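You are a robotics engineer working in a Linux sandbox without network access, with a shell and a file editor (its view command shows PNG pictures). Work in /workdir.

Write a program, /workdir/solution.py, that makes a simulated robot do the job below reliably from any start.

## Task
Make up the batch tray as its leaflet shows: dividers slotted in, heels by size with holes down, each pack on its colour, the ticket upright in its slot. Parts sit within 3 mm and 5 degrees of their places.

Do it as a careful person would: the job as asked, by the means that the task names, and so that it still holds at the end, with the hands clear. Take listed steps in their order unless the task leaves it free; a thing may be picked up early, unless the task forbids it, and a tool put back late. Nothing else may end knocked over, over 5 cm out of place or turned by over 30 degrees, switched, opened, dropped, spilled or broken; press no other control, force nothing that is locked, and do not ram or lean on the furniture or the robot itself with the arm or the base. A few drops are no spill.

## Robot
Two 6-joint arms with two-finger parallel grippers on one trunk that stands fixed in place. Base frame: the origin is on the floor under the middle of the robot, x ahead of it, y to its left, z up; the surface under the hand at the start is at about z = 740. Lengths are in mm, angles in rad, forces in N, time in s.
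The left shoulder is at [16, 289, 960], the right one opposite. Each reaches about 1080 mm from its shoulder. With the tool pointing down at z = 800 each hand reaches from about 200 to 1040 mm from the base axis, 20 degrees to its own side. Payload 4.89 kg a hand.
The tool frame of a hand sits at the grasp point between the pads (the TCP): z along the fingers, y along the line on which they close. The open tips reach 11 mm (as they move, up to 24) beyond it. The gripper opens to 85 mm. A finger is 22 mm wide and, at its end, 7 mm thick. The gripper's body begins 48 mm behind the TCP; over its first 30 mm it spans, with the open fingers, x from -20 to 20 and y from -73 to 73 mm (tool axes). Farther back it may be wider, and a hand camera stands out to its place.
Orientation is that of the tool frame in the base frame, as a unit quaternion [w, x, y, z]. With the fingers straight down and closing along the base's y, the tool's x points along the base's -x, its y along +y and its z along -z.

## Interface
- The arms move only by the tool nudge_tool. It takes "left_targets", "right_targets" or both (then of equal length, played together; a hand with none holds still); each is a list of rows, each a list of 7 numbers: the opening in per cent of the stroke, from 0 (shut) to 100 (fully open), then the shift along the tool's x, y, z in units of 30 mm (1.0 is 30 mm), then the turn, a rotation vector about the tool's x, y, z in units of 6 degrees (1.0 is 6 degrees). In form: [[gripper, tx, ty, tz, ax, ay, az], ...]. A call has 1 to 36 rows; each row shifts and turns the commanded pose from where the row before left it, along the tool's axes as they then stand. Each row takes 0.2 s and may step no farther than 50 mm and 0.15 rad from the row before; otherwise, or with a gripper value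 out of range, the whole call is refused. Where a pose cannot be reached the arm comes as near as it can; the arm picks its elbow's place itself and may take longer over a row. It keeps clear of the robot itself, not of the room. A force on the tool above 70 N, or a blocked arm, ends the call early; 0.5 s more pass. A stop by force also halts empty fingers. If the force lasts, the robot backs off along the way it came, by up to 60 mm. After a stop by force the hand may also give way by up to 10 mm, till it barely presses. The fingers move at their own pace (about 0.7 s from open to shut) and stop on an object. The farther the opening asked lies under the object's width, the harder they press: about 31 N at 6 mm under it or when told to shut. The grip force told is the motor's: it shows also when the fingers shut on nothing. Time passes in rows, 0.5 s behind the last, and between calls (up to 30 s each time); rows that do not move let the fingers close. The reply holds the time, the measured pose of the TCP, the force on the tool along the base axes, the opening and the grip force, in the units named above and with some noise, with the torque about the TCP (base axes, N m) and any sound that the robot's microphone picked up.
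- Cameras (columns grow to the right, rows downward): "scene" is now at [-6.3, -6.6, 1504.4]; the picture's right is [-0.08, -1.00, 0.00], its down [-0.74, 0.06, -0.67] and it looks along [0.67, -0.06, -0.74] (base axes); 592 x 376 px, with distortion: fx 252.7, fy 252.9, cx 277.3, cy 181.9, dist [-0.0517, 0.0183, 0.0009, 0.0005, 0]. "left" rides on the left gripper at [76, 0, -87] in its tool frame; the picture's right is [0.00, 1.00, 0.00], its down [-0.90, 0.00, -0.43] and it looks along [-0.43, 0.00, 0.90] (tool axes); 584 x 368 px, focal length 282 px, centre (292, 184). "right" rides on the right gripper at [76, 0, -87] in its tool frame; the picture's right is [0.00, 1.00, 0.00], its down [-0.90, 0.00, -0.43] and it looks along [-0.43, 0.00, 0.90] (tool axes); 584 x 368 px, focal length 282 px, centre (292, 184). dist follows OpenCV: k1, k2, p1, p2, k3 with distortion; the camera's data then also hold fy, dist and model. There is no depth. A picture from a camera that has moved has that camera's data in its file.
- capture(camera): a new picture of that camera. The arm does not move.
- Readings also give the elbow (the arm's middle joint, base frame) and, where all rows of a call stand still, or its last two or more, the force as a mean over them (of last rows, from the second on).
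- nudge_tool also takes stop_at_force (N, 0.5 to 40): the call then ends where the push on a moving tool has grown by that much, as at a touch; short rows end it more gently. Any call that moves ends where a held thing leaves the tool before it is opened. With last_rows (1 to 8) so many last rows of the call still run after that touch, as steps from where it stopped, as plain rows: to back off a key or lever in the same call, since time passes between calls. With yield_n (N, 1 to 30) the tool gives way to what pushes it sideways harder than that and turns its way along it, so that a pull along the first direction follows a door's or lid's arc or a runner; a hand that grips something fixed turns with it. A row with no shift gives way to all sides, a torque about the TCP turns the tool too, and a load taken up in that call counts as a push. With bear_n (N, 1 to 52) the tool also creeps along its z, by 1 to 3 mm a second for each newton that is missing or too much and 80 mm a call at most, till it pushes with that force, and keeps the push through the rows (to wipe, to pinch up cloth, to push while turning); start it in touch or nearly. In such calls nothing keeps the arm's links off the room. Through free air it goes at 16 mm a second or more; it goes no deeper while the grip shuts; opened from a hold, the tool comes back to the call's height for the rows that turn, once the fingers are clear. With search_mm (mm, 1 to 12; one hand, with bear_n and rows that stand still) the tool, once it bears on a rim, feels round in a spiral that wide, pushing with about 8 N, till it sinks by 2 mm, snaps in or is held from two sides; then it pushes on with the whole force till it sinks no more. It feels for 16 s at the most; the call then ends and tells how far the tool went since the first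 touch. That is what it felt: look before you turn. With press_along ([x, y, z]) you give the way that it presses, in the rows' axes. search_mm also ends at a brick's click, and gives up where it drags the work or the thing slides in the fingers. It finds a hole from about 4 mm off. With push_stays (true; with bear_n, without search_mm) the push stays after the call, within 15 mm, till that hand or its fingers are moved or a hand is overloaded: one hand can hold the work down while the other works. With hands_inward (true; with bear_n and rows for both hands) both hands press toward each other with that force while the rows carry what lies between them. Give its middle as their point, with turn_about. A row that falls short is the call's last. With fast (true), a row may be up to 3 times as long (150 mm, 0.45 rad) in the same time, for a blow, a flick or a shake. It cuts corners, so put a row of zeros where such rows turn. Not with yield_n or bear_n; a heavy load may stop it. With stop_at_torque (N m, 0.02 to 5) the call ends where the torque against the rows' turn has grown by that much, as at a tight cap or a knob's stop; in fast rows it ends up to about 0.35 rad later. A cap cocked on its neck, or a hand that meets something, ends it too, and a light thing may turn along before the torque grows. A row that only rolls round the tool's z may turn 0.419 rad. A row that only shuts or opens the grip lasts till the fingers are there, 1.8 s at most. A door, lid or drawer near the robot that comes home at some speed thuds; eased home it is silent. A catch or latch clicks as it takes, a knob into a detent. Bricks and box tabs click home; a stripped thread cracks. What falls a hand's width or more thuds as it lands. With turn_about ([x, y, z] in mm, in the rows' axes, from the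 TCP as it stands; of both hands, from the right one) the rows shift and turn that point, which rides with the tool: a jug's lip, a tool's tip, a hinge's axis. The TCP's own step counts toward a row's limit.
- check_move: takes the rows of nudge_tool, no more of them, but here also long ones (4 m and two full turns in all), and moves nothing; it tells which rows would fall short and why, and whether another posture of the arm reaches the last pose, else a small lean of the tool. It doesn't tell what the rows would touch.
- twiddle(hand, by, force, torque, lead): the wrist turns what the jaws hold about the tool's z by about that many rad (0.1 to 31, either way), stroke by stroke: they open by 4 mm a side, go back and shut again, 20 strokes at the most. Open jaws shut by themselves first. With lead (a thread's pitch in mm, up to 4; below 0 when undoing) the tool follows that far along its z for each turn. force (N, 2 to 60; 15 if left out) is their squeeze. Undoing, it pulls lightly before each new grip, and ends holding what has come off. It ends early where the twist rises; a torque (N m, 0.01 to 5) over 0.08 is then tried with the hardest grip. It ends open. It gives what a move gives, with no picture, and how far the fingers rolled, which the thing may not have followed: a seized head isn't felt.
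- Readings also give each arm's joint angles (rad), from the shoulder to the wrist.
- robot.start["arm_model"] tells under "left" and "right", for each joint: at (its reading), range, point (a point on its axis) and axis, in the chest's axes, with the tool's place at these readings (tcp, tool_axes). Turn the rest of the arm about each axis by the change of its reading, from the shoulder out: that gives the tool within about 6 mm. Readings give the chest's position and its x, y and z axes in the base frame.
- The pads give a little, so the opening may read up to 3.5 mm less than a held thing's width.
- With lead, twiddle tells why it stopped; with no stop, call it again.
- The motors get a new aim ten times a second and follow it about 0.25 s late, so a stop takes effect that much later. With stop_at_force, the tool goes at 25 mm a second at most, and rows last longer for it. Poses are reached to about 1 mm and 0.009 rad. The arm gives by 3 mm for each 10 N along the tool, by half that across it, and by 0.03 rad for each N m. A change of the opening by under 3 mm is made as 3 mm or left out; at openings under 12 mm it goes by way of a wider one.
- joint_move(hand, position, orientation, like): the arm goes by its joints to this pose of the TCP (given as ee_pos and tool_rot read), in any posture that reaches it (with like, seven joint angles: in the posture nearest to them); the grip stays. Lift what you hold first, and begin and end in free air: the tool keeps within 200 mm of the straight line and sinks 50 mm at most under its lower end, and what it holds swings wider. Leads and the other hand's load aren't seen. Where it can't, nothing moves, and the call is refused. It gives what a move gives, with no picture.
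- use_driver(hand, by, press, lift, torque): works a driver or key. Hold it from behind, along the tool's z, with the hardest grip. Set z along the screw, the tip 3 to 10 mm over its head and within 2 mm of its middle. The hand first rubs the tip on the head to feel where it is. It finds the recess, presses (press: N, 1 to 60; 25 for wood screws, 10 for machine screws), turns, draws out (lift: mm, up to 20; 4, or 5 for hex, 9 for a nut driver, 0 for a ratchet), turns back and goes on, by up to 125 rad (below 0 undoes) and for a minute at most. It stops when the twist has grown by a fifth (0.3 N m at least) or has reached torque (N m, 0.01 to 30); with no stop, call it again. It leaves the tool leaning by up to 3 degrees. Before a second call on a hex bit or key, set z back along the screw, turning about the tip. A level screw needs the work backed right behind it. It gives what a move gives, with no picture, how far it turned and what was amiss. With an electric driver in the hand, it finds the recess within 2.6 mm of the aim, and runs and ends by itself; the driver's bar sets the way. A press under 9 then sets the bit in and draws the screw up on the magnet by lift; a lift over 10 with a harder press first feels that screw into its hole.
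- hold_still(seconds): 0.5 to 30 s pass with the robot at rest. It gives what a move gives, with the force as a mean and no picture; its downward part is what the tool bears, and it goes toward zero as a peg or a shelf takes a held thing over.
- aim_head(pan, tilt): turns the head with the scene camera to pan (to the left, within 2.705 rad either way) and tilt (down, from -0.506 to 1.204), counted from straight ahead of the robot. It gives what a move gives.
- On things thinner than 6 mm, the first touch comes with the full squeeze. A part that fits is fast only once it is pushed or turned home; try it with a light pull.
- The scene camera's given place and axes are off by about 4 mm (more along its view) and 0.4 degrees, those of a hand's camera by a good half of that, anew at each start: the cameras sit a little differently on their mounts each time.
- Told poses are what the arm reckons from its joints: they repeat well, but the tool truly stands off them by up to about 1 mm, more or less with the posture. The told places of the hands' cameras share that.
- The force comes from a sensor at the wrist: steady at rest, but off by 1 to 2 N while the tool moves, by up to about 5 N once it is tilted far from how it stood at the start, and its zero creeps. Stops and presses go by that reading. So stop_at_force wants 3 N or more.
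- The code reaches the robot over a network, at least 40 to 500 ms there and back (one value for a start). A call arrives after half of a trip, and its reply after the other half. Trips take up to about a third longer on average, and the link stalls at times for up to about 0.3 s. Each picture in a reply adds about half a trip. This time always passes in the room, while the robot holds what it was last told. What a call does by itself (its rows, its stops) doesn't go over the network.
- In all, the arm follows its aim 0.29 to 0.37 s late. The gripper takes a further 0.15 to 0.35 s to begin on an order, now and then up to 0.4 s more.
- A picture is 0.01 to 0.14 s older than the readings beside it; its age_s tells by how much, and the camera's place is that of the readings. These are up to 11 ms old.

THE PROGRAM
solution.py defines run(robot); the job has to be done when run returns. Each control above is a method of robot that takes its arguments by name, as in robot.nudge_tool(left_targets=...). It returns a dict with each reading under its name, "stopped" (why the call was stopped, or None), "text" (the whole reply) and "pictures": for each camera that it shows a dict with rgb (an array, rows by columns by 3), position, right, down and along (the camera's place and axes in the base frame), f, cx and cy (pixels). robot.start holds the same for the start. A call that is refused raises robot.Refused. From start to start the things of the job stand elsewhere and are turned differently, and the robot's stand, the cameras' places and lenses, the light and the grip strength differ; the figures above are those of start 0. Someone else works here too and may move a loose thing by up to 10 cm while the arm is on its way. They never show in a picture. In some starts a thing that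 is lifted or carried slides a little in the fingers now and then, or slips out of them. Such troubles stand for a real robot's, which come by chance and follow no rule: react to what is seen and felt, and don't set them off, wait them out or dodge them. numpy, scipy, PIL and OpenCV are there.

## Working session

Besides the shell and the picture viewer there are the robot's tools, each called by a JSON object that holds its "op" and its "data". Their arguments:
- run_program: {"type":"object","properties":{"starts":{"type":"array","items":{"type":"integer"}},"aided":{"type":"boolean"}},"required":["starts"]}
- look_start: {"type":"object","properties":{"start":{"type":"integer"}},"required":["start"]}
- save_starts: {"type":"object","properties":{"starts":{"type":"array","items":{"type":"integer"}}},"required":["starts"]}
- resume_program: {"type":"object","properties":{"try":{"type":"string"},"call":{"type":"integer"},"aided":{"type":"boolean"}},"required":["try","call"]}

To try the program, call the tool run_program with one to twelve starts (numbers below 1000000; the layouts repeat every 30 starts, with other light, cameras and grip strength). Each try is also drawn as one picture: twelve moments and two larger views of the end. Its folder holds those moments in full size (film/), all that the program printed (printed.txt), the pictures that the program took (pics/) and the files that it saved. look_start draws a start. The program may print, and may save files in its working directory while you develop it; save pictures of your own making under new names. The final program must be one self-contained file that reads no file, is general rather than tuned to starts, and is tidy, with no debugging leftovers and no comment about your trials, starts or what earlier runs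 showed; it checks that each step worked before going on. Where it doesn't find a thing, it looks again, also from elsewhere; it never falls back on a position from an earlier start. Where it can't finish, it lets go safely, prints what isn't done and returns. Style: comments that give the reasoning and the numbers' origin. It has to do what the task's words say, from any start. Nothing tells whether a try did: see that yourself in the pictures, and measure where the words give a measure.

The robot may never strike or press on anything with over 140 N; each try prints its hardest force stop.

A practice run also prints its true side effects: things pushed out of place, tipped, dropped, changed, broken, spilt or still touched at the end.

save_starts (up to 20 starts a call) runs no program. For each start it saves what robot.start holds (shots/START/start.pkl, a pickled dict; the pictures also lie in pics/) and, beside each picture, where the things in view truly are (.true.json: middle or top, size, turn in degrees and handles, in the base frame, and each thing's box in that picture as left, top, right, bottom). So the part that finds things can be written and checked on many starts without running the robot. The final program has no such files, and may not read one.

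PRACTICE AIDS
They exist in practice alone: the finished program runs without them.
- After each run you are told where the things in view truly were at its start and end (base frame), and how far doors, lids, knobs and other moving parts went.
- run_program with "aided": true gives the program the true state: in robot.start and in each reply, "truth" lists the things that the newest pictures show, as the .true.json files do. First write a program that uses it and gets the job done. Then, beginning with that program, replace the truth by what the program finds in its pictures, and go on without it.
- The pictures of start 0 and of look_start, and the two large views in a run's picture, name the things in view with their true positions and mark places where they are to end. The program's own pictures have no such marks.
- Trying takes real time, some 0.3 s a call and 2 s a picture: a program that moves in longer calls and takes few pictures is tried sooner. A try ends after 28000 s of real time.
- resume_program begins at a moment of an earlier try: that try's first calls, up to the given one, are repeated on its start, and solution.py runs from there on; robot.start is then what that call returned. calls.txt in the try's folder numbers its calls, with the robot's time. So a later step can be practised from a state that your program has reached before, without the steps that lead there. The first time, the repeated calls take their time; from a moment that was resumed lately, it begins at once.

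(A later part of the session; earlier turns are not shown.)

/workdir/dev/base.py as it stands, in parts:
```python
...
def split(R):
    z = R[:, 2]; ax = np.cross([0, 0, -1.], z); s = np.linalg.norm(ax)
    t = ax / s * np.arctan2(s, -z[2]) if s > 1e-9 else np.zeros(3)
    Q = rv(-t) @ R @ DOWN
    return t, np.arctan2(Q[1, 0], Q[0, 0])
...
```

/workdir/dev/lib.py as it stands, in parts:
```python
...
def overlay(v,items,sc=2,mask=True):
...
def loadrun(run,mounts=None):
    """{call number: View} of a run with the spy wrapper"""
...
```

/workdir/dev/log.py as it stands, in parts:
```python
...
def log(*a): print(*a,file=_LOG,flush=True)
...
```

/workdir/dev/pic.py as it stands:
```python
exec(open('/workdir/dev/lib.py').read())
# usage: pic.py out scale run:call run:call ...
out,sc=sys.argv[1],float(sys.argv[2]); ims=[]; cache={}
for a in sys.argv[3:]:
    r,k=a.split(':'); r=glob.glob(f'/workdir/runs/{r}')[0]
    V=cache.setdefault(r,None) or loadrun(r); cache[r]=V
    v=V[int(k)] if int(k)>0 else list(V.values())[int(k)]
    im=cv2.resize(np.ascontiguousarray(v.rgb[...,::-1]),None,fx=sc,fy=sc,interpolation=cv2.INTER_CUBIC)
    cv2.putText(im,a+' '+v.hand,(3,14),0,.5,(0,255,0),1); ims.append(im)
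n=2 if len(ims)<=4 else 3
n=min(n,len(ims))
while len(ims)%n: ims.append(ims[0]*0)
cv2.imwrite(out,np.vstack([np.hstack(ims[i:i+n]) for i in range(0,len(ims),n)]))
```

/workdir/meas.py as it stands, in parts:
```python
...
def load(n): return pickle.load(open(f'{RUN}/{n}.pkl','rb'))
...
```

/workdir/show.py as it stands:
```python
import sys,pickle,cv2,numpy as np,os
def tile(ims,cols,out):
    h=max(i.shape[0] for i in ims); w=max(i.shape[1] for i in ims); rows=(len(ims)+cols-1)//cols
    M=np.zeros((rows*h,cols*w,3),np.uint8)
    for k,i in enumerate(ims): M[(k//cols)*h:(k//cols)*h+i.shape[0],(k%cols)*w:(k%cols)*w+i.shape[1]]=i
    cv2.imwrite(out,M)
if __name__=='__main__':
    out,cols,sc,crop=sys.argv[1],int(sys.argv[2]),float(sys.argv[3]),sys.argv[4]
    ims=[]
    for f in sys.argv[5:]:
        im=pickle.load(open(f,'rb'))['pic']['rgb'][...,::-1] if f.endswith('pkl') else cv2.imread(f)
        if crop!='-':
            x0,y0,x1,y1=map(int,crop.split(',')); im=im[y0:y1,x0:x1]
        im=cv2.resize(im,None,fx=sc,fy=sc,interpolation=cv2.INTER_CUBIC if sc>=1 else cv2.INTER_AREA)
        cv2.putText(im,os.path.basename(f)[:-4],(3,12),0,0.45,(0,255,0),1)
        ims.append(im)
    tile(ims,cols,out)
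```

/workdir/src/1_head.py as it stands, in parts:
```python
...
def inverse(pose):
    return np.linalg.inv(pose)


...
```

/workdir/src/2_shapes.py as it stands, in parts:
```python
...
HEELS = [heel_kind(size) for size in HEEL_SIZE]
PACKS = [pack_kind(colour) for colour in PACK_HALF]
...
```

{"op": "run_program", "data": {"starts": [101,108,110,111,112,113,114,115]}}

```text
start 101: the program ran to its end; ended at 608 s after 298 calls; force stops 0; side effects: none; picture: runs/016_start101/film.png
truly, at the start (base frame, mm): wooden batch tray middle [644.0, 65.0, 754.0], turned -90.0 degrees; small bare heel middle [518.0, -321.0, 748.0], turned -115.0 degrees; small bare heel middle [807.0, 414.0, 748.0], turned 22.0 degrees; banded pack of grey covers middle [553.0, -193.0, 751.0], turned 38.0 degrees; medium bare heel middle [573.0, 463.0, 749.0], turned 12.0 degrees; medium bare heel middle [524.0, -418.0, 749.0], turned -53.0 degrees; banded pack of white covers middle [870.0, -255.0, 751.0], turned 103.0 degrees; large bare heel middle [807.0, -398.0, 751.0], turned 40.0 degrees; large bare heel middle [666.0, 448.0, 751.0], turned 40.0 degrees; banded pack of red covers middle [713.0, -210.0, 751.0], turned -77.0 degrees; long divider middle [655.0, 350.0, 757.0], turned 0.0 degrees; short divider middle [655.0, 290.0, 757.0], turned 0.0 degrees; long divider middle [655.0, 320.0, 757.0], turned 0.0 degrees; short divider middle [655.0, 260.0, 757.0], turned 0.0 degrees; yellow batch ticket middle [826.0, 112.0, 775.0], turned -74.0 degrees; divider rack middle [655.0, 305.0, 747.0], turned -90.0 degrees
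truly, at the end (base frame, mm): wooden batch tray middle [642.0, 68.0, 754.0], turned -89.0 degrees; small bare heel middle [557.0, 102.0, 754.0], turned -88.0 degrees; small bare heel middle [555.0, 187.0, 754.0], turned -89.0 degrees; banded pack of grey covers middle [559.0, -14.0, 757.0], turned -90.0 degrees; medium bare heel middle [634.0, 186.0, 756.0], turned -89.0 degrees; medium bare heel middle [634.0, 106.0, 756.0], turned -90.0 degrees; banded pack of white covers middle [637.0, -15.0, 757.0], turned -88.0 degrees; large bare heel middle [713.0, 106.0, 757.0], turned -92.0 degrees; large bare heel middle [711.0, 187.0, 757.0], turned -89.0 degrees; banded pack of red covers middle [714.0, -13.0, 757.0], turned -90.0 degrees; long divider middle [674.0, 68.0, 757.0], turned -89.0 degrees; short divider middle [635.0, 146.0, 757.0], turned 1.0 degrees; long divider middle [597.0, 67.0, 757.0], turned -89.0 degrees; short divider middle [636.0, 64.0, 757.0], turned 1.0 degrees; yellow batch ticket middle [769.0, -13.0, 779.0], turned -89.0 degrees; star nut middle [513.0, -650.0, 749.0], turned -90.0 degrees
The long divider did not go in and is put aside.
Trying again, as the part has left the fingers.
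The tray is made up, and every part was seen in its place.

start 108: the program ran to its end; ended at 793 s after 357 calls; force stops 0; side effects: none; picture: runs/016_start108/film.png
truly, at the start (base frame, mm): wooden batch tray middle [697.0, -7.0, 754.0], turned -90.0 degrees; small bare heel middle [701.0, -356.0, 748.0], turned 88.0 degrees; small bare heel middle [780.0, 410.0, 748.0], turned -174.0 degrees; banded pack of grey covers middle [607.0, -261.0, 751.0], turned 23.0 degrees; medium bare heel middle [597.0, 439.0, 749.0], turned -140.0 degrees; medium bare heel middle [715.0, -456.0, 749.0], turned 150.0 degrees; banded pack of white covers middle [778.0, -271.0, 751.0], turned -104.0 degrees; large bare heel middle [941.0, -396.0, 751.0], turned 111.0 degrees; large bare heel middle [689.0, 432.0, 751.0], turned -156.0 degrees; banded pack of red covers middle [968.0, -244.0, 751.0], turned 69.0 degrees; long divider middle [712.0, 347.0, 757.0], turned -2.0 degrees; short divider middle [710.0, 287.0, 757.0], turned -2.0 degrees; long divider middle [711.0, 317.0, 757.0], turned -2.0 degrees; short divider middle [708.0, 257.0, 757.0], turned -2.0 degrees; yellow batch ticket middle [885.0, 74.0, 775.0], turned -89.0 degrees; divider rack middle [710.0, 302.0, 747.0], turned -92.0 degrees
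truly, at the end (base frame, mm): wooden batch tray middle [695.0, -4.0, 754.0], turned -89.0 degrees; small bare heel middle [609.0, 32.0, 754.0], turned -89.0 degrees; small bare heel middle [608.0, 114.0, 754.0], turned -89.0 degrees; banded pack of grey covers middle [607.0, -261.0, 751.0], turned 23.0 degrees; medium bare heel middle [686.0, 114.0, 756.0], turned -91.0 degrees; medium bare heel middle [688.0, 34.0, 756.0], turned -90.0 degrees; banded pack of white covers middle [778.0, -271.0, 751.0], turned -104.0 degrees; large bare heel middle [767.0, 34.0, 757.0], turned -89.0 degrees; large bare heel middle [765.0, 117.0, 757.0], turned -89.0 degrees; banded pack of red covers middle [767.0, -89.0, 757.0], turned -89.0 degrees; long divider middle [727.0, -3.0, 757.0], turned -89.0 degrees; short divider middle [687.0, 74.0, 757.0], turned 1.0 degrees; long divider middle [650.0, -4.0, 757.0], turned -89.0 degrees; short divider middle [689.0, -7.0, 757.0], turned 1.0 degrees; yellow batch ticket middle [885.0, 74.0, 775.0], turned -89.0 degrees; feed plate middle [660.0, -560.0, 761.0], turned 0.0 degrees
The long divider did not go in and is put aside.
Trying again, as the fingers did not get hold of the small heel.
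Trying again, as the red pack is not where it should be.
Trying again, as the red pack is not where it should be.
Trying again, as the red pack is not where it should be.
Trying again, as there is no room for the fingers at the red pack.
Stopped, as the red pack would not go into its place. Not done: red pack, white pack, grey pack, ticket.

start 110: the program ran to its end; ended at 1226 s after 513 calls; force stops 0; side effects: none; picture: runs/016_start110/film.png
truly, at the start (base frame, mm): wooden batch tray middle [585.0, 12.0, 754.0], turned -90.0 degrees; small bare heel middle [475.0, -489.0, 748.0], turned 168.0 degrees; small bare heel middle [655.0, 384.0, 748.0], turned -177.0 degrees; banded pack of grey covers middle [532.0, -333.0, 751.0], turned -63.0 degrees; medium bare heel middle [469.0, 415.0, 749.0], turned -154.0 degrees; medium bare heel middle [712.0, -410.0, 749.0], turned -74.0 degrees; banded pack of white covers middle [799.0, -291.0, 751.0], turned 176.0 degrees; large bare heel middle [820.0, -400.0, 751.0], turned -139.0 degrees; large bare heel middle [570.0, 476.0, 751.0], turned -86.0 degrees; banded pack of red covers middle [650.0, -255.0, 751.0], turned 104.0 degrees; long divider middle [579.0, 321.0, 757.0], turned -5.0 degrees; short divider middle [574.0, 261.0, 757.0], turned -5.0 degrees; long divider middle [577.0, 291.0, 757.0], turned -5.0 degrees; short divider middle [571.0, 231.0, 757.0], turned -5.0 degrees; yellow batch ticket middle [794.0, 150.0, 775.0], turned -56.0 degrees; bridge bar middle [720.0, -525.0, 745.0], turned -88.0 degrees
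truly, at the end (base frame, mm): wooden batch tray middle [583.0, 12.0, 754.0], turned -89.0 degrees; small bare heel middle [499.0, 47.0, 754.0], turned -89.0 degrees; small bare heel middle [496.0, 128.0, 754.0], turned -89.0 degrees; banded pack of grey covers middle [500.0, -71.0, 757.0], turned -88.0 degrees; medium bare heel middle [573.0, 130.0, 756.0], turned -88.0 degrees; medium bare heel middle [576.0, 47.0, 756.0], turned -89.0 degrees; banded pack of white covers middle [579.0, -71.0, 757.0], turned -88.0 degrees; large bare heel middle [653.0, 49.0, 757.0], turned -89.0 degrees; large bare heel middle [653.0, 132.0, 757.0], turned -89.0 degrees; banded pack of red covers middle [656.0, -68.0, 757.0], turned -90.0 degrees; long divider middle [616.0, 12.0, 757.0], turned -89.0 degrees; short divider middle [576.0, 89.0, 757.0], turned 1.0 degrees; long divider middle [538.0, 11.0, 757.0], turned -89.0 degrees; short divider middle [577.0, 8.0, 757.0], turned 1.0 degrees; yellow batch ticket middle [710.0, -69.0, 779.0], turned -89.0 degrees; address label middle [653.0, 535.0, 815.0], turned -90.0 degrees
The long divider did not go in and is put aside.
Trying again, as the part has left the fingers.
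Trying again, as the fingers did not get hold of the long divider.
Trying again, as the fingers did not get hold of the medium heel.
Trying again, as the red pack is not where it should be.
Trying again, as the red pack is not where it should be.
Trying again, as the red pack is not where it should be.
Trying again, as the red pack is not where it should be.
The tray is made up, and every part was seen in its place.

start 111: the program ran to its end; ended at 661 s after 313 calls; force stops 0; side effects: none; picture: runs/016_start111/film.png
truly, at the start (base frame, mm): wooden batch tray middle [777.0, 115.0, 754.0], turned -90.0 degrees; small bare heel middle [670.0, -368.0, 748.0], turned -94.0 degrees; banded pack of grey covers middle [697.0, -191.0, 751.0], turned -99.0 degrees; medium bare heel middle [666.0, 516.0, 749.0], turned 136.0 degrees; medium bare heel middle [811.0, -333.0, 749.0], turned -165.0 degrees; banded pack of white covers middle [964.0, -221.0, 751.0], turned 27.0 degrees; large bare heel middle [990.0, -328.0, 751.0], turned 40.0 degrees; large bare heel middle [776.0, 462.0, 751.0], turned 41.0 degrees; banded pack of red covers middle [821.0, -191.0, 751.0], turned -99.0 degrees; long divider middle [805.0, 400.0, 757.0], turned 0.0 degrees; short divider middle [805.0, 340.0, 757.0], turned 0.0 degrees; long divider middle [805.0, 370.0, 757.0], turned 0.0 degrees; short divider middle [805.0, 310.0, 757.0], turned 0.0 degrees; yellow batch ticket middle [951.0, 156.0, 775.0], turned -87.0 degrees; divider rack middle [805.0, 355.0, 747.0], turned -90.0 degrees; feed plate middle [760.0, -460.0, 761.0], turned 0.0 degrees
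truly, at the end (base frame, mm): wooden batch tray middle [774.0, 115.0, 754.0], turned -90.0 degrees; small bare heel middle [689.0, 150.0, 754.0], turned -90.0 degrees; small bare heel middle [688.0, 233.0, 754.0], turned -89.0 degrees; banded pack of grey covers middle [690.0, 31.0, 757.0], turned -88.0 degrees; medium bare heel middle [766.0, 234.0, 756.0], turned -89.0 degrees; medium bare heel middle [767.0, 151.0, 756.0], turned -89.0 degrees; banded pack of white covers middle [768.0, 35.0, 757.0], turned -90.0 degrees; large bare heel middle [845.0, 234.0, 757.0], turned -89.0 degrees; large bare heel middle [845.0, 152.0, 757.0], turned -90.0 degrees; banded pack of red covers middle [846.0, 33.0, 757.0], turned -90.0 degrees; long divider middle [806.0, 115.0, 757.0], turned -90.0 degrees; short divider middle [767.0, 193.0, 757.0], turned 0.0 degrees; long divider middle [729.0, 114.0, 757.0], turned -90.0 degrees; short divider middle [767.0, 111.0, 757.0], turned 0.0 degrees; yellow batch ticket middle [900.0, 34.0, 779.0], turned -90.0 degrees; star nut middle [663.0, -600.0, 749.0], turned -90.0 degrees
The tray is made up, and every part was seen in its place.

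start 112: the program ran to its end; ended at 797 s after 385 calls; force stops 0; side effects: none; picture: runs/016_start112/film.png
truly, at the start (base frame, mm): wooden batch tray middle [792.0, 47.0, 754.0], turned -88.0 degrees; small bare heel middle [699.0, -421.0, 748.0], turned 103.0 degrees; small bare heel middle [1066.0, 359.0, 748.0], turned 143.0 degrees; banded pack of grey covers middle [687.0, -223.0, 751.0], turned -66.0 degrees; medium bare heel middle [669.0, 476.0, 749.0], turned -168.0 degrees; medium bare heel middle [768.0, -403.0, 749.0], turned 93.0 degrees; banded pack of white covers middle [953.0, -184.0, 751.0], turned -12.0 degrees; large bare heel middle [978.0, -306.0, 751.0], turned -128.0 degrees; large bare heel middle [875.0, 434.0, 751.0], turned 52.0 degrees; banded pack of red covers middle [810.0, -226.0, 751.0], turned -101.0 degrees; long divider middle [799.0, 345.0, 757.0], turned 1.0 degrees; short divider middle [800.0, 285.0, 757.0], turned 1.0 degrees; long divider middle [799.0, 315.0, 757.0], turned 1.0 degrees; short divider middle [801.0, 255.0, 757.0], turned 1.0 degrees; yellow batch ticket middle [995.0, 68.0, 775.0], turned -100.0 degrees; feed plate middle [760.0, -510.0, 761.0], turned 0.0 degrees
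truly, at the end (base frame, mm): wooden batch tray middle [792.0, 48.0, 754.0], turned -88.0 degrees; small bare heel middle [707.0, 81.0, 754.0], turned -88.0 degrees; small bare heel middle [703.0, 164.0, 754.0], turned -87.0 degrees; banded pack of grey covers middle [710.0, -38.0, 757.0], turned -86.0 degrees; medium bare heel middle [781.0, 166.0, 756.0], turned -88.0 degrees; medium bare heel middle [782.0, 85.0, 756.0], turned -86.0 degrees; banded pack of white covers middle [788.0, -32.0, 757.0], turned -88.0 degrees; large bare heel middle [862.0, 87.0, 757.0], turned -90.0 degrees; large bare heel middle [858.0, 170.0, 757.0], turned -88.0 degrees; banded pack of red covers middle [866.0, -31.0, 757.0], turned -88.0 degrees; long divider middle [824.0, 49.0, 757.0], turned -88.0 degrees; short divider middle [782.0, 126.0, 757.0], turned 2.0 degrees; long divider middle [746.0, 46.0, 757.0], turned -88.0 degrees; short divider middle [785.0, 44.0, 757.0], turned 2.0 degrees; yellow batch ticket middle [952.0, 19.0, 746.0], turned -80.0 degrees; star nut middle [663.0, -650.0, 749.0], turned -90.0 degrees
The large heel did not go in and is put aside.
The large heel did not go in and is put aside.
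Trying again, as the part has left the fingers.
Stopped, as the ticket was not found. Not done: ticket.

start 113: the program ran to its end; ended at 613 s after 306 calls; force stops 0; side effects: none; picture: runs/016_start113/film.png
truly, at the start (base frame, mm): wooden batch tray middle [608.0, 38.0, 754.0], turned -92.0 degrees; small bare heel middle [518.0, -322.0, 748.0], turned 54.0 degrees; small bare heel middle [741.0, 425.0, 748.0], turned -78.0 degrees; banded pack of grey covers middle [523.0, -210.0, 751.0], turned -19.0 degrees; medium bare heel middle [569.0, 517.0, 749.0], turned -93.0 degrees; medium bare heel middle [692.0, -413.0, 749.0], turned 155.0 degrees; banded pack of white covers middle [762.0, -220.0, 751.0], turned 179.0 degrees; large bare heel middle [806.0, -362.0, 751.0], turned -180.0 degrees; large bare heel middle [645.0, 425.0, 751.0], turned -75.0 degrees; banded pack of red covers middle [643.0, -259.0, 751.0], turned -84.0 degrees; long divider middle [646.0, 353.0, 757.0], turned 5.0 degrees; short divider middle [651.0, 293.0, 757.0], turned 5.0 degrees; long divider middle [648.0, 323.0, 757.0], turned 5.0 degrees; short divider middle [654.0, 263.0, 757.0], turned 5.0 degrees; yellow batch ticket middle [819.0, 78.0, 775.0], turned -94.0 degrees; divider rack middle [650.0, 308.0, 747.0], turned -85.0 degrees
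truly, at the end (base frame, mm): wooden batch tray middle [608.0, 39.0, 754.0], turned -92.0 degrees; small bare heel middle [525.0, 79.0, 754.0], turned -92.0 degrees; small bare heel middle [528.0, 161.0, 754.0], turned -92.0 degrees; banded pack of grey covers middle [520.0, -38.0, 757.0], turned -93.0 degrees; medium bare heel middle [606.0, 158.0, 756.0], turned -89.0 degrees; medium bare heel middle [603.0, 75.0, 756.0], turned -91.0 degrees; banded pack of white covers middle [598.0, -43.0, 757.0], turned -92.0 degrees; large bare heel middle [681.0, 72.0, 757.0], turned -92.0 degrees; large bare heel middle [683.0, 154.0, 757.0], turned -93.0 degrees; banded pack of red covers middle [676.0, -45.0, 757.0], turned -92.0 degrees; long divider middle [639.0, 37.0, 757.0], turned -92.0 degrees; short divider middle [604.0, 117.0, 757.0], turned -2.0 degrees; long divider middle [562.0, 40.0, 757.0], turned -92.0 degrees; short divider middle [601.0, 35.0, 757.0], turned -2.0 degrees; yellow batch ticket middle [730.0, -47.0, 779.0], turned -92.0 degrees; star nut middle [513.0, -650.0, 749.0], turned -90.0 degrees
The tray is made up, and every part was seen in its place.

start 114: the program ran to its end; ended at 618 s after 283 calls; force stops 0; side effects: none; picture: runs/016_start114/film.png
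truly, at the start (base frame, mm): wooden batch tray middle [760.0, 48.0, 754.0], turned 100.0 degrees; small bare heel middle [725.0, -421.0, 748.0], turned 123.0 degrees; small bare heel middle [843.0, 404.0, 748.0], turned -24.0 degrees; banded pack of grey covers middle [684.0, -273.0, 751.0], turned 122.0 degrees; medium bare heel middle [740.0, 560.0, 749.0], turned 59.0 degrees; medium bare heel middle [808.0, -427.0, 749.0], turned 157.0 degrees; banded pack of white covers middle [939.0, -273.0, 751.0], turned -130.0 degrees; large bare heel middle [940.0, -399.0, 751.0], turned -59.0 degrees; large bare heel middle [766.0, 462.0, 751.0], turned 7.0 degrees; banded pack of red covers middle [801.0, -243.0, 751.0], turned -74.0 degrees; long divider middle [805.0, 350.0, 757.0], turned 0.0 degrees; short divider middle [805.0, 290.0, 757.0], turned 0.0 degrees; long divider middle [805.0, 320.0, 757.0], turned 0.0 degrees; short divider middle [805.0, 260.0, 757.0], turned 0.0 degrees; yellow batch ticket middle [989.0, 202.0, 775.0], turned -90.0 degrees; feed plate middle [760.0, -510.0, 761.0], turned 0.0 degrees
truly, at the end (base frame, mm): wooden batch tray middle [761.0, 48.0, 754.0], turned 100.0 degrees; small bare heel middle [864.0, -54.0, 754.0], turned 100.0 degrees; small bare heel middle [850.0, 25.0, 754.0], turned 100.0 degrees; banded pack of grey covers middle [832.0, 144.0, 757.0], turned 100.0 degrees; medium bare heel middle [773.0, 13.0, 756.0], turned 100.0 degrees; medium bare heel middle [788.0, -69.0, 756.0], turned 99.0 degrees; banded pack of white covers middle [754.0, 130.0, 757.0], turned 100.0 degrees; large bare heel middle [710.0, -81.0, 757.0], turned 99.0 degrees; large bare heel middle [696.0, 0.0, 757.0], turned 100.0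 degrees; banded pack of red covers middle [678.0, 116.0, 757.0], turned 98.0 degrees; long divider middle [730.0, 42.0, 757.0], turned 100.0 degrees; short divider middle [781.0, -28.0, 757.0], turned 10.0 degrees; long divider middle [806.0, 56.0, 757.0], turned 100.0 degrees; short divider middle [767.0, 53.0, 757.0], turned 10.0 degrees; yellow batch ticket middle [624.0, 108.0, 779.0], turned -80.0 degrees; star nut middle [663.0, -650.0, 749.0], turned -90.0 degrees
Trying again, as the fingers did not get hold of the large heel.
The tray is made up, and every part was seen in its place.

start 115: the program ran to its end; ended at 699 s after 339 calls; force stops 0; side effects: none; picture: runs/016_start115/film.png
truly, at the start (base frame, mm): wooden batch tray middle [737.0, -93.0, 754.0], turned -85.0 degrees; small bare heel middle [612.0, -527.0, 748.0], turned 122.0 degrees; small bare heel middle [984.0, 236.0, 748.0], turned -15.0 degrees; banded pack of grey covers middle [634.0, -359.0, 751.0], turned -103.0 degrees; medium bare heel middle [633.0, 287.0, 749.0], turned 100.0 degrees; medium bare heel middle [735.0, -529.0, 749.0], turned -49.0 degrees; banded pack of white covers middle [900.0, -384.0, 751.0], turned -169.0 degrees; large bare heel middle [837.0, -552.0, 751.0], turned 43.0 degrees; large bare heel middle [756.0, 315.0, 751.0], turned -80.0 degrees; banded pack of red covers middle [752.0, -401.0, 751.0], turned -109.0 degrees; long divider middle [775.0, 204.0, 757.0], turned 1.0 degrees; short divider middle [776.0, 144.0, 757.0], turned 1.0 degrees; long divider middle [775.0, 174.0, 757.0], turned 1.0 degrees; short divider middle [776.0, 114.0, 757.0], turned 1.0 degrees; yellow batch ticket middle [921.0, -83.0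, 775.0], turned -96.0 degrees; divider rack middle [776.0, 159.0, 747.0], turned -89.0 degrees
truly, at the end (base frame, mm): wooden batch tray middle [737.0, -89.0, 754.0], turned -85.0 degrees; small bare heel middle [649.0, -60.0, 754.0], turned -86.0 degrees; small bare heel middle [642.0, 24.0, 754.0], turned -85.0 degrees; banded pack of grey covers middle [634.0, -359.0, 751.0], turned -103.0 degrees; medium bare heel middle [720.0, 29.0, 756.0], turned -85.0 degrees; medium bare heel middle [727.0, -54.0, 756.0], turned -85.0 degrees; banded pack of white covers middle [900.0, -384.0, 751.0], turned -169.0 degrees; large bare heel middle [805.0, -47.0, 757.0], turned -86.0 degrees; large bare heel middle [798.0, 36.0, 757.0], turned -85.0 degrees; banded pack of red covers middle [814.0, -170.0, 757.0], turned -87.0 degrees; long divider middle [768.0, -87.0, 757.0], turned -85.0 degrees; short divider middle [723.0, -12.0, 757.0], turned 5.0 degrees; long divider middle [691.0, -93.0, 757.0], turned -85.0 degrees; short divider middle [730.0, -93.0, 757.0], turned 5.0 degrees; yellow batch ticket middle [921.0, -83.0, 775.0], turned -96.0 degrees
Trying again, as the fingers did not get hold of the small heel.
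Stopped, as the red pack would not go into its place. Not done: red pack, white pack, grey pack, ticket.
```

```bash
cd /workdir; for s in 108 115; do echo == $s; sed -n '/^red pack/,$p' runs/016_start$s/log.txt | grep -v 'picture\|held\|carry\|  tray\|stopped\|found' | head -44 | cut -c1-140; done
```

```text
== 108
red pack t=543.4 at [ 968.69 -243.82  740.      0.      0.     69.34] off [162.26 199.18  -6.     0.     0.   158.65]
  plan Plan right price 11.6 grasp 2.3 to [82. 78.  6.  0.]
  look 0.95 [ 0.16  0.77 -0.12] 
  grip 35.9 of 38.0 opening 56 [-0.2, -0.6, 3.3]
  in hand 0.8 0.33 [-0.74 -0.41 -7.04  1.14  4.44  1.25]
  down: fall 0.0 left 0.4
  look 0.95 [-2.59 -0.06 -2.35] 
red pack t=580.0 at [767.18 -81.28 746.    -0.    -0.   -91.56] off [-2.65  0.11  0.    0.    0.   -2.33]
  look 0.9 [ 0.    0.33 -0.09] 
  slide: left 4.4 [-0.18  0.31  0.4   0.23 -0.12  0.06] [0.0, 1.7, 3.3]
  look 0.92 [-2.12  0.15 -1.56] 
red pack t=596.3 at [767.17 -81.8  746.    -0.    -0.   -90.63] off [-2.27  0.28  0.    0.    0.   -1.52]
  look 0.92 [-0.47  0.11  0.24] 
  slide: left 4.3 [0.38 0.17 0.2  0.12 0.12 0.17] [-1.0, 0.5, 3.5]
  look 0.93 [-2.27  0.36 -1.46] 
red pack t=611.1 at [767.29 -81.49 746.    -0.    -0.   -90.53] off [-2.1   0.36  0.    0.    0.   -1.45]
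  look 0.93 [ 0.17 -0.14  0.1 ] 
  slide: left 4.2 [-0.41  0.51  0.3   0.12 -0.11  0.42] [0.0, 1.5, 3.7]
  look 0.94 [-2.14  0.4  -1.41] 
red pack t=624.9 at [767.12 -81.71 746.    -0.    -0.   -90.5 ] off [-2.21  0.28  0.    0.    0.   -1.39]
  plan Plan right price 19.6 grasp 14.0 to [82. 78.  6. -0.]
  look 0.98 [-0.22 -0.09  0.14] 
  grip 34.4 of 36.1 opening 42 [0.2, -0.1, 0.7]
  in hand 0.81 0.5 [ 4.35  0.18 -1.14 -0.1  22.41 -0.49]
  down: fall 0.0 left 0.9
  look 0.47 [ 5.65  1.54 -3.54] 
TROUBLE the red pack is not where it should be
  upright red pack 0.38 [771.78 -91.04 746.    -0.    -0.   -90.05]
  tumbled 0.91 [765.16 -94.36 756.69 -19.81   6.51 -91.76]
red pack t=664.7 at [765.16 -94.36 756.69 -19.81   6.51 -91.76] off [ 10.46  -2.36  10.69 -16.72  -8.31  -3.4 ]
  plan Plan right price 19.9 grasp 14.0 to [82. 78.  6.  0.]
  look 0.94 [ 0.15 -0.12 -0.38] 
  grip 34.4 of 36.1 opening 54 [1.6, 0.2, 0.3]
  in hand 0.78 0.5 [ 2.79 -0.38 -4.22 -0.04  4.76  1.83]
  down: fall 0.0 left 1.1
  look 0.52 [ 7.14  0.81 -4.57] 
TROUBLE the red pack is not where it should be
  upright red pack 0.3 [772.78 -92.55 746.     0.     0.   -89.14]
  tumbled 0.91 [764.65 -96.12 756.72 -20.25   6.73 -92.7 ]
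red pack t=709.9 at [764.65 -96.12 756.72 -20.25   6.73 -92.7 ] off [ 12.13  -2.85  10.72 -17.1   -8.43  -4.37]
  plan Plan right price 19.9 grasp 14.0 to [82. 78.  6.  0.]
  look 0.95 [-0.19 -0.35 -0.11] 
  grip 34.4 of 36.1 opening 54 [0.7, 1.3, 1.2]
  in hand 0.79 0.51 [ 4.17 -0.6  -2.14  0.04 21.74  0.4 ]
== 115
red pack t=505.8 at [ 753.18 -400.4   740.     -0.     -0.   -108.91] off [229.38 -80.19  -6.     0.     0.   -23.52]
  plan Plan right price 7.5 grasp 0.0 to [82. 78.  6. -0.]
  look 0.97 [ 0.24 -0.45  0.23] 
  grip 36.8 of 38.0 opening 56 [-0.4, 0.0, -0.1]
  in hand 0.72 0.28 [-1.09  0.59 -3.13  0.24  7.15  0.04]
  down: fall 0.0 left 0.5
  look 0.97 [ 1.65  0.52 -2.62] 
red pack t=537.5 at [ 815.52 -166.77  746.      0.      0.    -87.94] off [ 1.94  0.42  0.    0.    0.   -2.75]
  look 0.84 [ 0.12  0.43 -0.06] 
  slide: left 4.1 [-0.13  0.24  0.4  -0.    0.23  0.19] [0.5, 0.4, 3.3]
  look 0.85 [ 1.7   1.13 -2.8 ] 
red pack t=553.5 at [ 816.01 -166.77  746.      0.      0.    -87.98] off [ 2.05  1.13  0.    0.    0.   -2.78]
  look 0.84 [ 0.14  0.02 -0.1 ] 
  slide: left 4.1 [-0.47  0.45  0.6   0.   -0.11  0.22] [0.1, -1.2, 4.8]
  look 0.85 [ 1.99  1.09 -2.75] 
red pack t=568.3 at [ 816.05 -166.84  746.      0.      0.    -87.96] off [ 2.02  1.1   0.    0.    0.   -2.78]
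  look 0.85 [-0.18 -0.07  0.13] 
  slide: left 3.9 [-0.16  0.02  0.3   0.01 -0.23 -0.01] [0.2, -1.9, 4.0]
  look 0.84 [ 1.85  1.16 -2.66] 
red pack t=582.3 at [ 816.04 -166.77  746.      0.      0.    -87.86] off [ 1.82  1.08  0.    0.    0.   -2.67]
  plan Plan right price 19.9 grasp 14.0 to [82. 78.  6. -0.]
  look 0.94 [-0.15 -0.63  0.03] 
  grip 35.2 of 36.1 opening 50 [-0.8, 0.2, 3.1]
  in hand 0.79 0.47 [ 2.92 -0.38 -6.55  0.08  5.26  0.92]
  down: fall 0.0 left 0.4
  look 0.95 [ 4.66  0.09 -1.92] 
red pack t=607.6 at [ 815.38 -169.86  746.      0.      0.    -87.21] off [ 5.08  0.27  0.    0.    0.   -2.  ]
  look 0.87 [ 0.02  0.49 -0.  ] 
  slide: left 3.9 [-0.29  0.3   0.1  -0.   -0.   -0.04] [-0.4, -1.9, 3.3]
  look 0.86 [ 4.01  0.7  -1.78] 
red pack t=624.1 at [ 815.63 -168.91  746.      0.      0.    -86.97] off [ 3.99  0.52  0.    0.    0.   -1.77]
  look 0.87 [-0.19 -0.1   0.08] 
  slide: left 4.1 [-0.25 -1.45  0.7   0.12 -0.22 -0.03] [0.4, -1.7, 4.6]
  look 0.85 [ 4.06  0.64 -1.7 ] 
red pack t=638.2 at [ 815.65 -168.89  746.      0.      0.    -86.89] off [ 4.    0.55  0.    0.    0.   -1.71]
  look 0.89 [ 0.17 -0.08 -0.07] 
  slide: left 3.8 [-0.24 -0.61  0.4   0.12 -0.11  0.41] [0.4, -1.9, 4.1]
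  look 0.86 [ 3.55  0.71 -1.63] 
red pack t=652.1 at [ 815.71 -168.55  746.      0.      0.    -86.81] off [ 3.79  0.55  0.    0.    0.   -1.63]
  plan Plan right price 19.9 grasp 14.0 to [82. 78.  6. -0.]
  look 0.95 [ 0.14 -0.64 -0.07] 
  grip 35.2 of 36.1 opening 50 [-1.6, 0.3, 3.8]
  in hand 0.8 0.49 [ 3.42 -0.44 -0.24  0.12 19.95  1.26]
  down: fall 0.0 left 0.6
```

```bash
cd /workdir; cat > dev/hand.py <<'E'
import sys,glob,re,numpy as np
# in-hand slip against the error after release, first attempts only
rows={}
for r in sorted(glob.glob('runs/'+sys.argv[1]+'*')):
    L=open(r+'/log.txt').read().split('\n'); kind=None; st=None
    for l in L:
        m=re.match(r'(\w+ (?:heel|pack)) t=',l)
        v=[float(x) for x in re.findall(r'-?\d+\.?\d*(?:e-?\d+)?',l)]
        if m: kind=m.group(1); st=None
        elif l.startswith('  in hand'): st=v
        elif l.startswith('  down') and st: st=st+v
        elif l.startswith('  look') and st: rows.setdefault(kind,[]).append(st+v[:4]); st=None
np.set_printoptions(suppress=True,precision=1,linewidth=200)
for k,R in rows.items():
    R=np.array([x for x in R if len(x)==14]); print(k,len(R),'score %.2f nominal %.2f'%(np.median(R[:,0]),np.median(R[:,1])),'|slip|',np.median(np.abs(R[:,2:8]),0),'fall',np.median(R[:,8]),'err med',np.median(R[:,11:],0),'|err|',np.median(np.abs(R[:,11:]),0),'90%',np.percentile(np.abs(R[:,11:]),90,0))
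    if len(sys.argv)>2 and sys.argv[2] in k: print(np.c_[R[:,:2]*100,R[:,2:]])
E
python3 dev/hand.py 016 red
```

```text
large heel 17 score 0.87 nominal 0.64 |slip| [1.  0.4 0.9 0.3 1.5 0.6] fall 5.2 err med [0.9 0.1 0.1] |err| [0.9 0.3 0.6] 90% [2.5 1.3 3.4]
medium heel 16 score 0.85 nominal 0.75 |slip| [0.8 0.3 0.8 0.2 0.6 0.3] fall 4.9 err med [ 0.9 -0.1  0.3] |err| [0.9 0.7 1.1] 90% [2.  1.5 3.3]
small heel 16 score 0.86 nominal 0.49 |slip| [1.9 0.3 2.6 0.2 3.3 0.4] fall 0.0 err med [ 1.7 -0.1 -0.1] |err| [1.7 0.3 0.7] 90% [3.4 0.8 1.9]
red pack 19 score 0.75 nominal 0.47 |slip| [2.9 0.4 4.5 0.2 5.4 0.5] fall 0.0 err med [ 1.9  0.7 -0.7] |err| [4.  0.7 0.8] 90% [6.  2.3 3.6]
[[75.  49.   0.4  0.5 -4.3 -1.2  3.9 -0.2  0.   0.5  1.  -0.2  0.1 -0.5]
 [80.  33.  -0.7 -0.4 -7.   1.1  4.4  1.2  0.   0.4  0.9 -2.6 -0.1 -2.4]
 [81.  50.   4.3  0.2 -1.1 -0.1 22.4 -0.5  0.   0.9  0.5  5.7  1.5 -3.5]
 [78.  50.   2.8 -0.4 -4.2 -0.   4.8  1.8  0.   1.1  0.5  7.1  0.8 -4.6]
 [79.  51.   4.2 -0.6 -2.1  0.  21.7  0.4  0.   0.7  0.6  4.   2.3  0.8]
 [73.  51.   4.  -0.6 -7.   0.1  5.4  0.3  0.   0.5  0.9  4.2 -0.2 -0.3]
 [73.  35.  -6.  -0.6 -4.9  0.1 14.2 -2.9  0.   9.5  0.3  5.7  2.  -0.9]
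 [81.  53.   2.7  0.1 -6.9  0.8  4.5 -1.1  0.   0.7  0.6 -5.1  2.9  0.8]
 [85.  53.   4.  -0.3 -8.3  0.8  5.8 -0.2  0.   0.5  1.  -2.4 -0.2  0.5]
 [74.  41.   2.9 -0.4 -6.1 -0.1  5.5  0.4  0.   0.5  0.5  7.3  1.8  0. ]
 [73.  45.   3.2 -0.5 -4.5  0.4  4.6  1.4  0.   0.7  0.5  5.7  2.2 -3.8]
 [66.  22.   4.3 -0.2 -2.8 -0.6 -4.5 -0.5  0.   0.9  0.9 -1.3  0.9 -0.7]
 [73.  45.   0.6  0.2 -3.3 -1.2  2.7  0.3  0.   0.9  1.   1.9  0.7 -0.5]
 [74.  45.   0.1 -0.2 -2.9  0.4  6.6 -0.2  0.   0.3  0.9  0.3  0.7 -0.7]
 [75.  43.  -1.4 -0.3 -5.9 -0.2 10.  -1.6  0.   0.5  1.  -1.3  1.7  0.5]
 [82.  57.   0.2 -0.8 -6.4  1.1  4.8  1.3  0.   0.6  1.  -1.1 -0.3 -2.3]
 [72.  28.  -1.1  0.6 -3.1  0.2  7.2  0.   0.   0.5  1.   1.6  0.5 -2.6]
 [79.  47.   2.9 -0.4 -6.5  0.1  5.3  0.9  0.   0.4  0.9  4.7  0.1 -1.9]
 [80.  49.   3.4 -0.4 -0.2  0.1 19.9  1.3  0.   0.6  0.9  4.3 -0.6 -2.3]]
white pack 6 score 0.97 nominal 0.36 |slip| [1.6 1.4 5.2 1.4 4.5 0.7] fall 0.0 err med [0.1 0.8 0.6] |err| [0.6 0.8 0.8] 90% [1.8 1.  1.4]
grey pack 6 score 0.92 nominal 0.48 |slip| [1.7 0.8 5.1 1.1 3.7 1.1] fall 0.0 err med [0.7 0.2 1.3] |err| [1.7 0.6 1.4] 90% [2.6 1.  2.3]
```

```bash
cd /workdir; cat > dev/hand0.py <<'E'
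import sys,glob,re,numpy as np
rows={}
for r in sorted(sum([glob.glob('runs/'+a+'*') for a in sys.argv[1:]],[])):
    L=open(r+'/log.txt').read().split('\n'); kind=None; st=None; first=True
    for l in L:
        m=re.match(r'(\w+ (?:heel|pack)) t=',l)
        v=[float(x) for x in re.findall(r'-?\d+\.?\d*(?:e-?\d+)?',l)]
        if m: kind=m.group(1); st=None
        elif l.startswith('  DONE'): first=True
        elif l.startswith('  down'): st=v
        elif l.startswith('  look') and st:
            if first: rows.setdefault(kind,[]).append(st+v[:4])
            st=None; first=False
np.set_printoptions(suppress=True,precision=1,linewidth=200)
for k,R in rows.items():
    R=np.array(R); print(k,len(R),'fall',np.median(R[:,0]),'err med',np.median(R[:,3:],0),'|err|',np.median(np.abs(R[:,3:]),0),'85%',np.percentile(np.abs(R[:,3:]),85,0))
E
python3 dev/hand0.py 014 015; cat > t15.py <<'E'
exec(open('dev/lib.py').read())
K={str(k):k for k in HEELS+PACKS}
ims=[]
for a in sys.argv[1:]:
    r,name=a.split(':'); r='runs/'+r
    tray,mounts=pickle.load(open(r+'/cal.pickle','rb')); V=loadrun(r,mounts)
    for f in sorted(glob.glob(r+'/h*.pkl')):
        kind,tool,hold,width=pickle.load(open(f,'rb'))
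        if name in kind: break
    v=V[int(f[-7:-4])]; k=K[kind]
    ims.append(overlay(v,[(k.upright,tool@inverse(hold))],sc=1.6)[:,160:-160])
cv2.imwrite('v/a.png',np.vstack([np.hstack(ims[:2]),np.hstack(ims[2:])]))
E
python3 t15.py 016_start115:red 016_start113:white 016_start113:small 016_start114:grey
```

```text
large heel 36 fall 4.7 err med [1. 0. 0.] |err| [1.  0.5 0.9] 85% [2.1 0.9 2.6]
medium heel 36 fall 5.3 err med [0.9 0.2 0. ] |err| [1.1 0.6 1.5] 85% [2.2 1.3 3.2]
small heel 36 fall 0.0 err med [-0.1 -0.1  0.1] |err| [0.5 0.5 0.3] 85% [0.9 0.7 0.8]
red pack 19 fall 1.3 err med [-0.2  1.2 -0.6] |err| [0.7 1.2 0.8] 85% [2.  1.9 1.9]
white pack 17 fall 2.4 err med [ 0.1  1.3 -0.4] |err| [0.7 1.3 0.4] 85% [2.4 1.9 1.2]
grey pack 17 fall 2.4 err med [-0.2  0.8  0.9] |err| [0.2 0.9 0.9] 85% [0.5 1.2 1.3]
```

View /workdir/v/a.png

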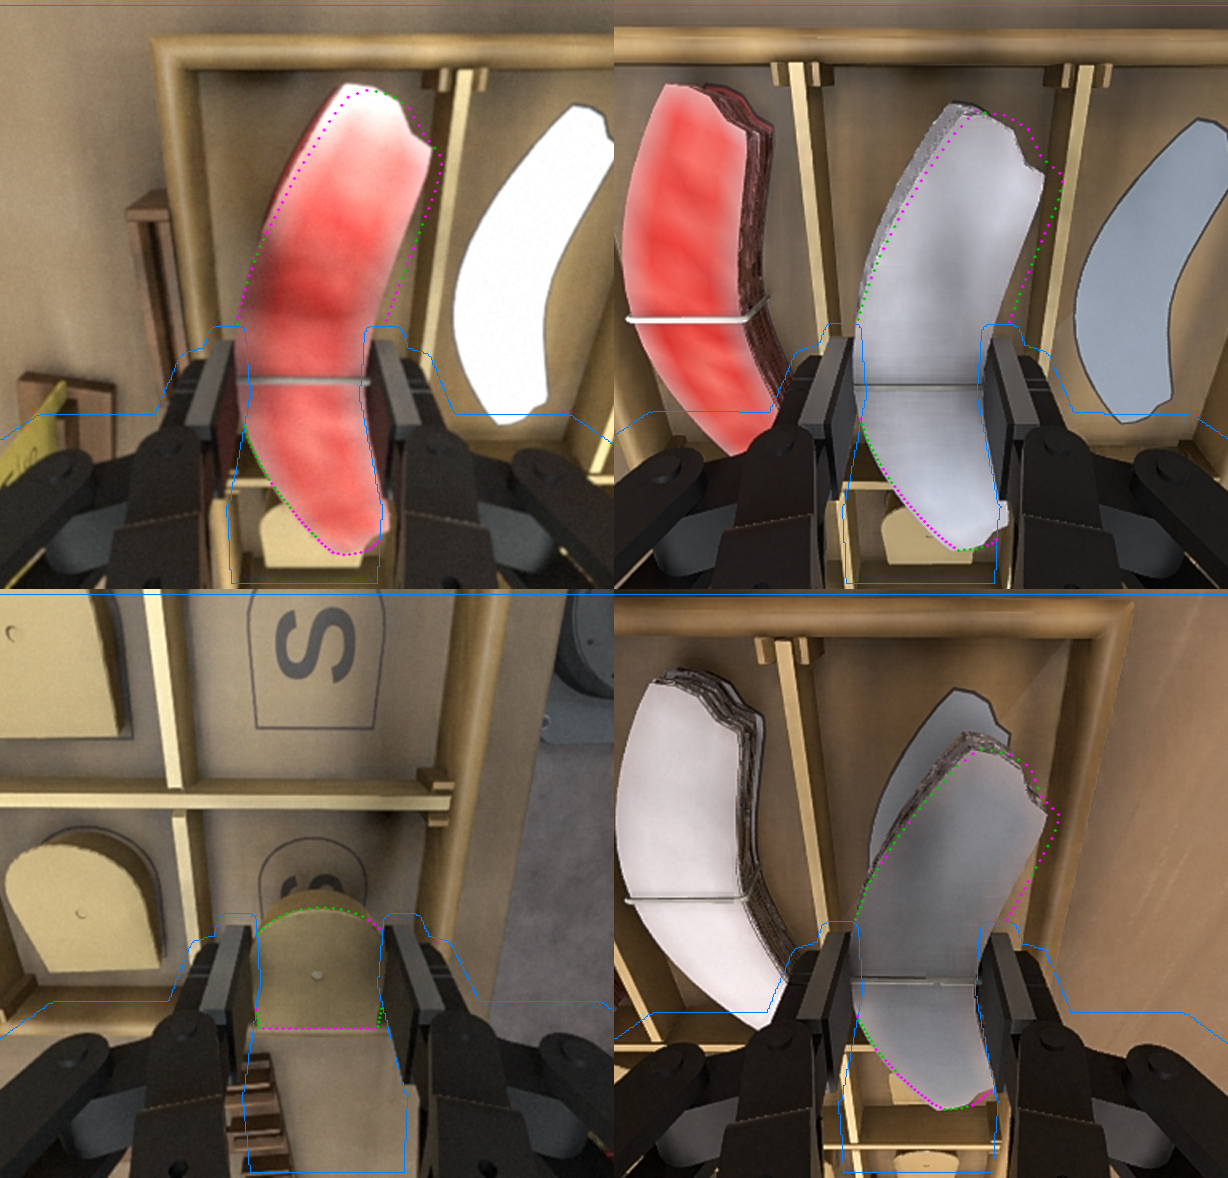

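```bash
cd /workdir; for r in 016_start101 016_start108 016_start110 015_start106 015_start107; do echo == $r; grep -v 'picture\|held\|carry\|stopped' runs/$r/log.txt | grep -B9 -m1 -A1 'upright .* divider' | cut -c1-130 | grep -v '^ *plan\|look'; done; echo; sed -n '/^large heel/,$p' runs/016_start112/log.txt | grep -v 'picture\|held' | head -24 | cut -c1-140; grep -h -B3 'left the tool' runs/01[456]*/log.txt | grep 'left the' | cut -c1-60; sed -n '/^ticket/,$p' runs/016_start112/log.txt | head -14 | cut -c1-140
```

```text
== 016_start101
  grip 4.0 of 4.0 opening 22 [0.3, 0.3, 0.3]
  tray 0.98 [-0.53 -0.14  0.04]
  end in 0.8 [0.4, 0.4, -0.4]
  at wall True -0.3 [0.3, -0.3, -0.7]
  level False [-0.1, 0.2, -0.2] [-0.03, -0.02, 0.01]
  seated 3.3 [0.1, -0.2, 0.1]
  seated 6.5 [0.3, 0.6, 0.6]
  upright long divider 0.87 [655.81 349.88 746.     0.     0.    -0.08]
  found 
== 016_start108
  grip 4.0 of 4.0 opening 22 [-0.4, -0.6, 1.0]
  tray 0.96 [-0.56  0.3   0.06]
  end in 0.5 [-0.8, -0.5, 1.1]
  at wall True -0.1 [-1.1, -0.5, 1.0]
  level False [-2.6, 3.9, 5.7] [-0.27, -0.11, -0.03]
  seated 8.8 [-1.4, 1.2, 1.8]
  seated -0.8 [-1.4, -0.5, 2.1]
  upright long divider 0.84 [710.91 317.27 746.     0.     0.    -2.15]
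  found 
== 016_start110
  grip 4.1 of 4.0 opening 22 [-0.2, -0.1, 0.0]
  tray 0.97 [-0.18  0.48 -0.  ]
  end in 2.1 [0.4, -0.2, 1.1]
  at wall True 0.4 [0.1, -1.1, 0.8]
  level True [0.2, -0.1, 2.2] [0.19, 0.01, 0.03]
  seated 11.2 [0.3, 0.4, 1.1]
  seated 10.9 [-0.6, -0.4, 0.7]
  upright long divider 0.83 [580.09 320.83 746.     0.     0.    -4.89]
  found 
== 015_start106
  grip 4.0 of 4.0 opening 22 [-0.3, -0.5, 0.4]
  tray 0.95 [ 0.45 -0.13 -0.01]
  end in 0.9 [-0.3, 0.3, 0.4]
  at wall True -0.5 [0.1, -0.1, 0.0]
  level False [-2.4, 0.6, 0.2] [-0.02, 0.01, 0.06]
  seated 3.8 [-1.3, 0.0, 1.0]
  seated -0.6 [-0.1, 0.4, 1.6]
  upright short divider 0.98 [757.67 209.47 746.     0.     0.     4.92]
  found 
== 015_start107
  grip 4.0 of 4.0 opening 22 [0.0, -0.3, 0.1]
  tray 0.98 [-0.11  0.48  0.02]
  end in 0.4 [0.0, -0.2, 0.0]
  at wall True 0.5 [0.5, -0.2, 0.0]
  level False [-2.6, 0.2, 5.5] [0.03, -0.17, 0.01]
  seated 8.8 [-1.2, -0.3, 1.3]
  seated -0.8 [0.2, -0.1, 0.8]
  upright long divider 0.88 [687.35 340.93 746.     0.     0.    -1.49]
  found 

large heel t=209.6 at [873.9  434.66 740.     0.     0.    51.78] off [-263.23   29.46   -6.      0.      0.    139.4 ]
  plan Plan left price 13.8 grasp 2.3 to [-119.   78.    6.   -0.]
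  look 0.99 [-0.05 -0.13 -0.47] 
  grip 50.9 of 51.0 opening 69 [0.3, 0.1, -0.1]
  carry lifts [0 0 0 0 0 0 0 0 0 0 0 0 0 0 0 0 0 1 2 2 2 1 1 1 0 0]
  in hand 0.89 0.82 [-1.84 -0.44  1.85 -0.18 -2.35 -1.31]
  tray 0.94 [-0.56 -0.    0.06]
  down: fall 7.6 left 0.3
  look 0.99 [ 5.13 -0.95  3.42] 
  tray 0.93 [-0.04  0.28  0.09]
large heel t=238.1 at [854.52 165.9  746.     0.     0.   -84.14] off [ 5.29 -1.05  0.    0.    0.    3.33]
  look 0.99 [-0.38 -0.27 -0.57] 
  tray 0.92 [-0.42 -0.22  0.  ]
  #112 t=245.6 stopped: stopped in row 11 (left hand): the force on the tool changed by as much as was asked; the commanded pose now lies on
  slide: left 2.3 [-0.05 -0.75  0.01 -0.05 -0.16  0.  ] [-0.8, -0.8, 5.9]
  look 0.99 [ 0.58 -0.59  0.69] 
  tray 0.93 [0.25 0.15 0.01]
  DONE large heel [ 0.35 -0.72  0.68]
large heel t=252.1 at [ 976.83 -305.25  740.     -0.     -0.   -127.39] off [399.57 100.38  -6.     0.     0.   -39.93]
  plan Plan right price 21.3 grasp 7.0 to [-37.  78.   6.  -0.]
  look 0.99 [-0.17 -0.1  -0.28] 
  grip 50.9 of 51.0 opening 69 [-0.6, -0.2, 0.3]
  carry lifts [0 0 0 0 0 1 1 1 1 1 1 1 1 0]
  in hand 0.84 0.66 [ 1.14  1.01 12.95 -1.38 12.2  -0.35]
  #353 t=754.1 stopped: stopped in row 5 (left hand): the he
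  #134 t=316.2 stopped: stopped in row 7 (left hand): the he
  #47 t=118.0 stopped: stopped in row 7 (left hand): the hel
  #296 t=618.4 stopped: stopped in row 1 (left hand): the he
  #196 t=402.4 stopped: stopped in row 9 (left hand): the he
  #89 t=230.4 stopped: stopped in row 5 (left hand): the hel
  #327 t=672.2 stopped: stopped in row 6 (right hand): the h
ticket t=657.4 at [ 995.51   68.46  748.     -0.     -0.   -100.47] off [-94.21  79.8   -4.     0.     0.   -12.54]
  plan Plan right price 48.2 grasp 41.6 to [ 82. 132.  12.  -0.]
  #322 picture right
  look 0.84 [-0.   -0.85 -0.42] 
  grip 1.6 of 2.0 opening 56 [-0.8, 1.4, 0.6]
  carry lifts [0 0 0 0 0]
  #327 t=672.2 stopped: stopped in row 6 (right hand): the held thing left the tool; the commanded pose is now the measured one []
TROUBLE the part has left the fingers
  #329 picture right
  #331 picture right
  #333 picture right
  upright ticket 0.32 [914.88 -26.58 752.02   0.     0.   -86.28]
  tumbled 0.0 None
  #336 picture left
```

```bash
cd /workdir; python3 dev/pic.py v/a.png 1.1 016_start112:322 016_start112:329 016_start112:331 014_start51:419
```

```text
(no output)
```

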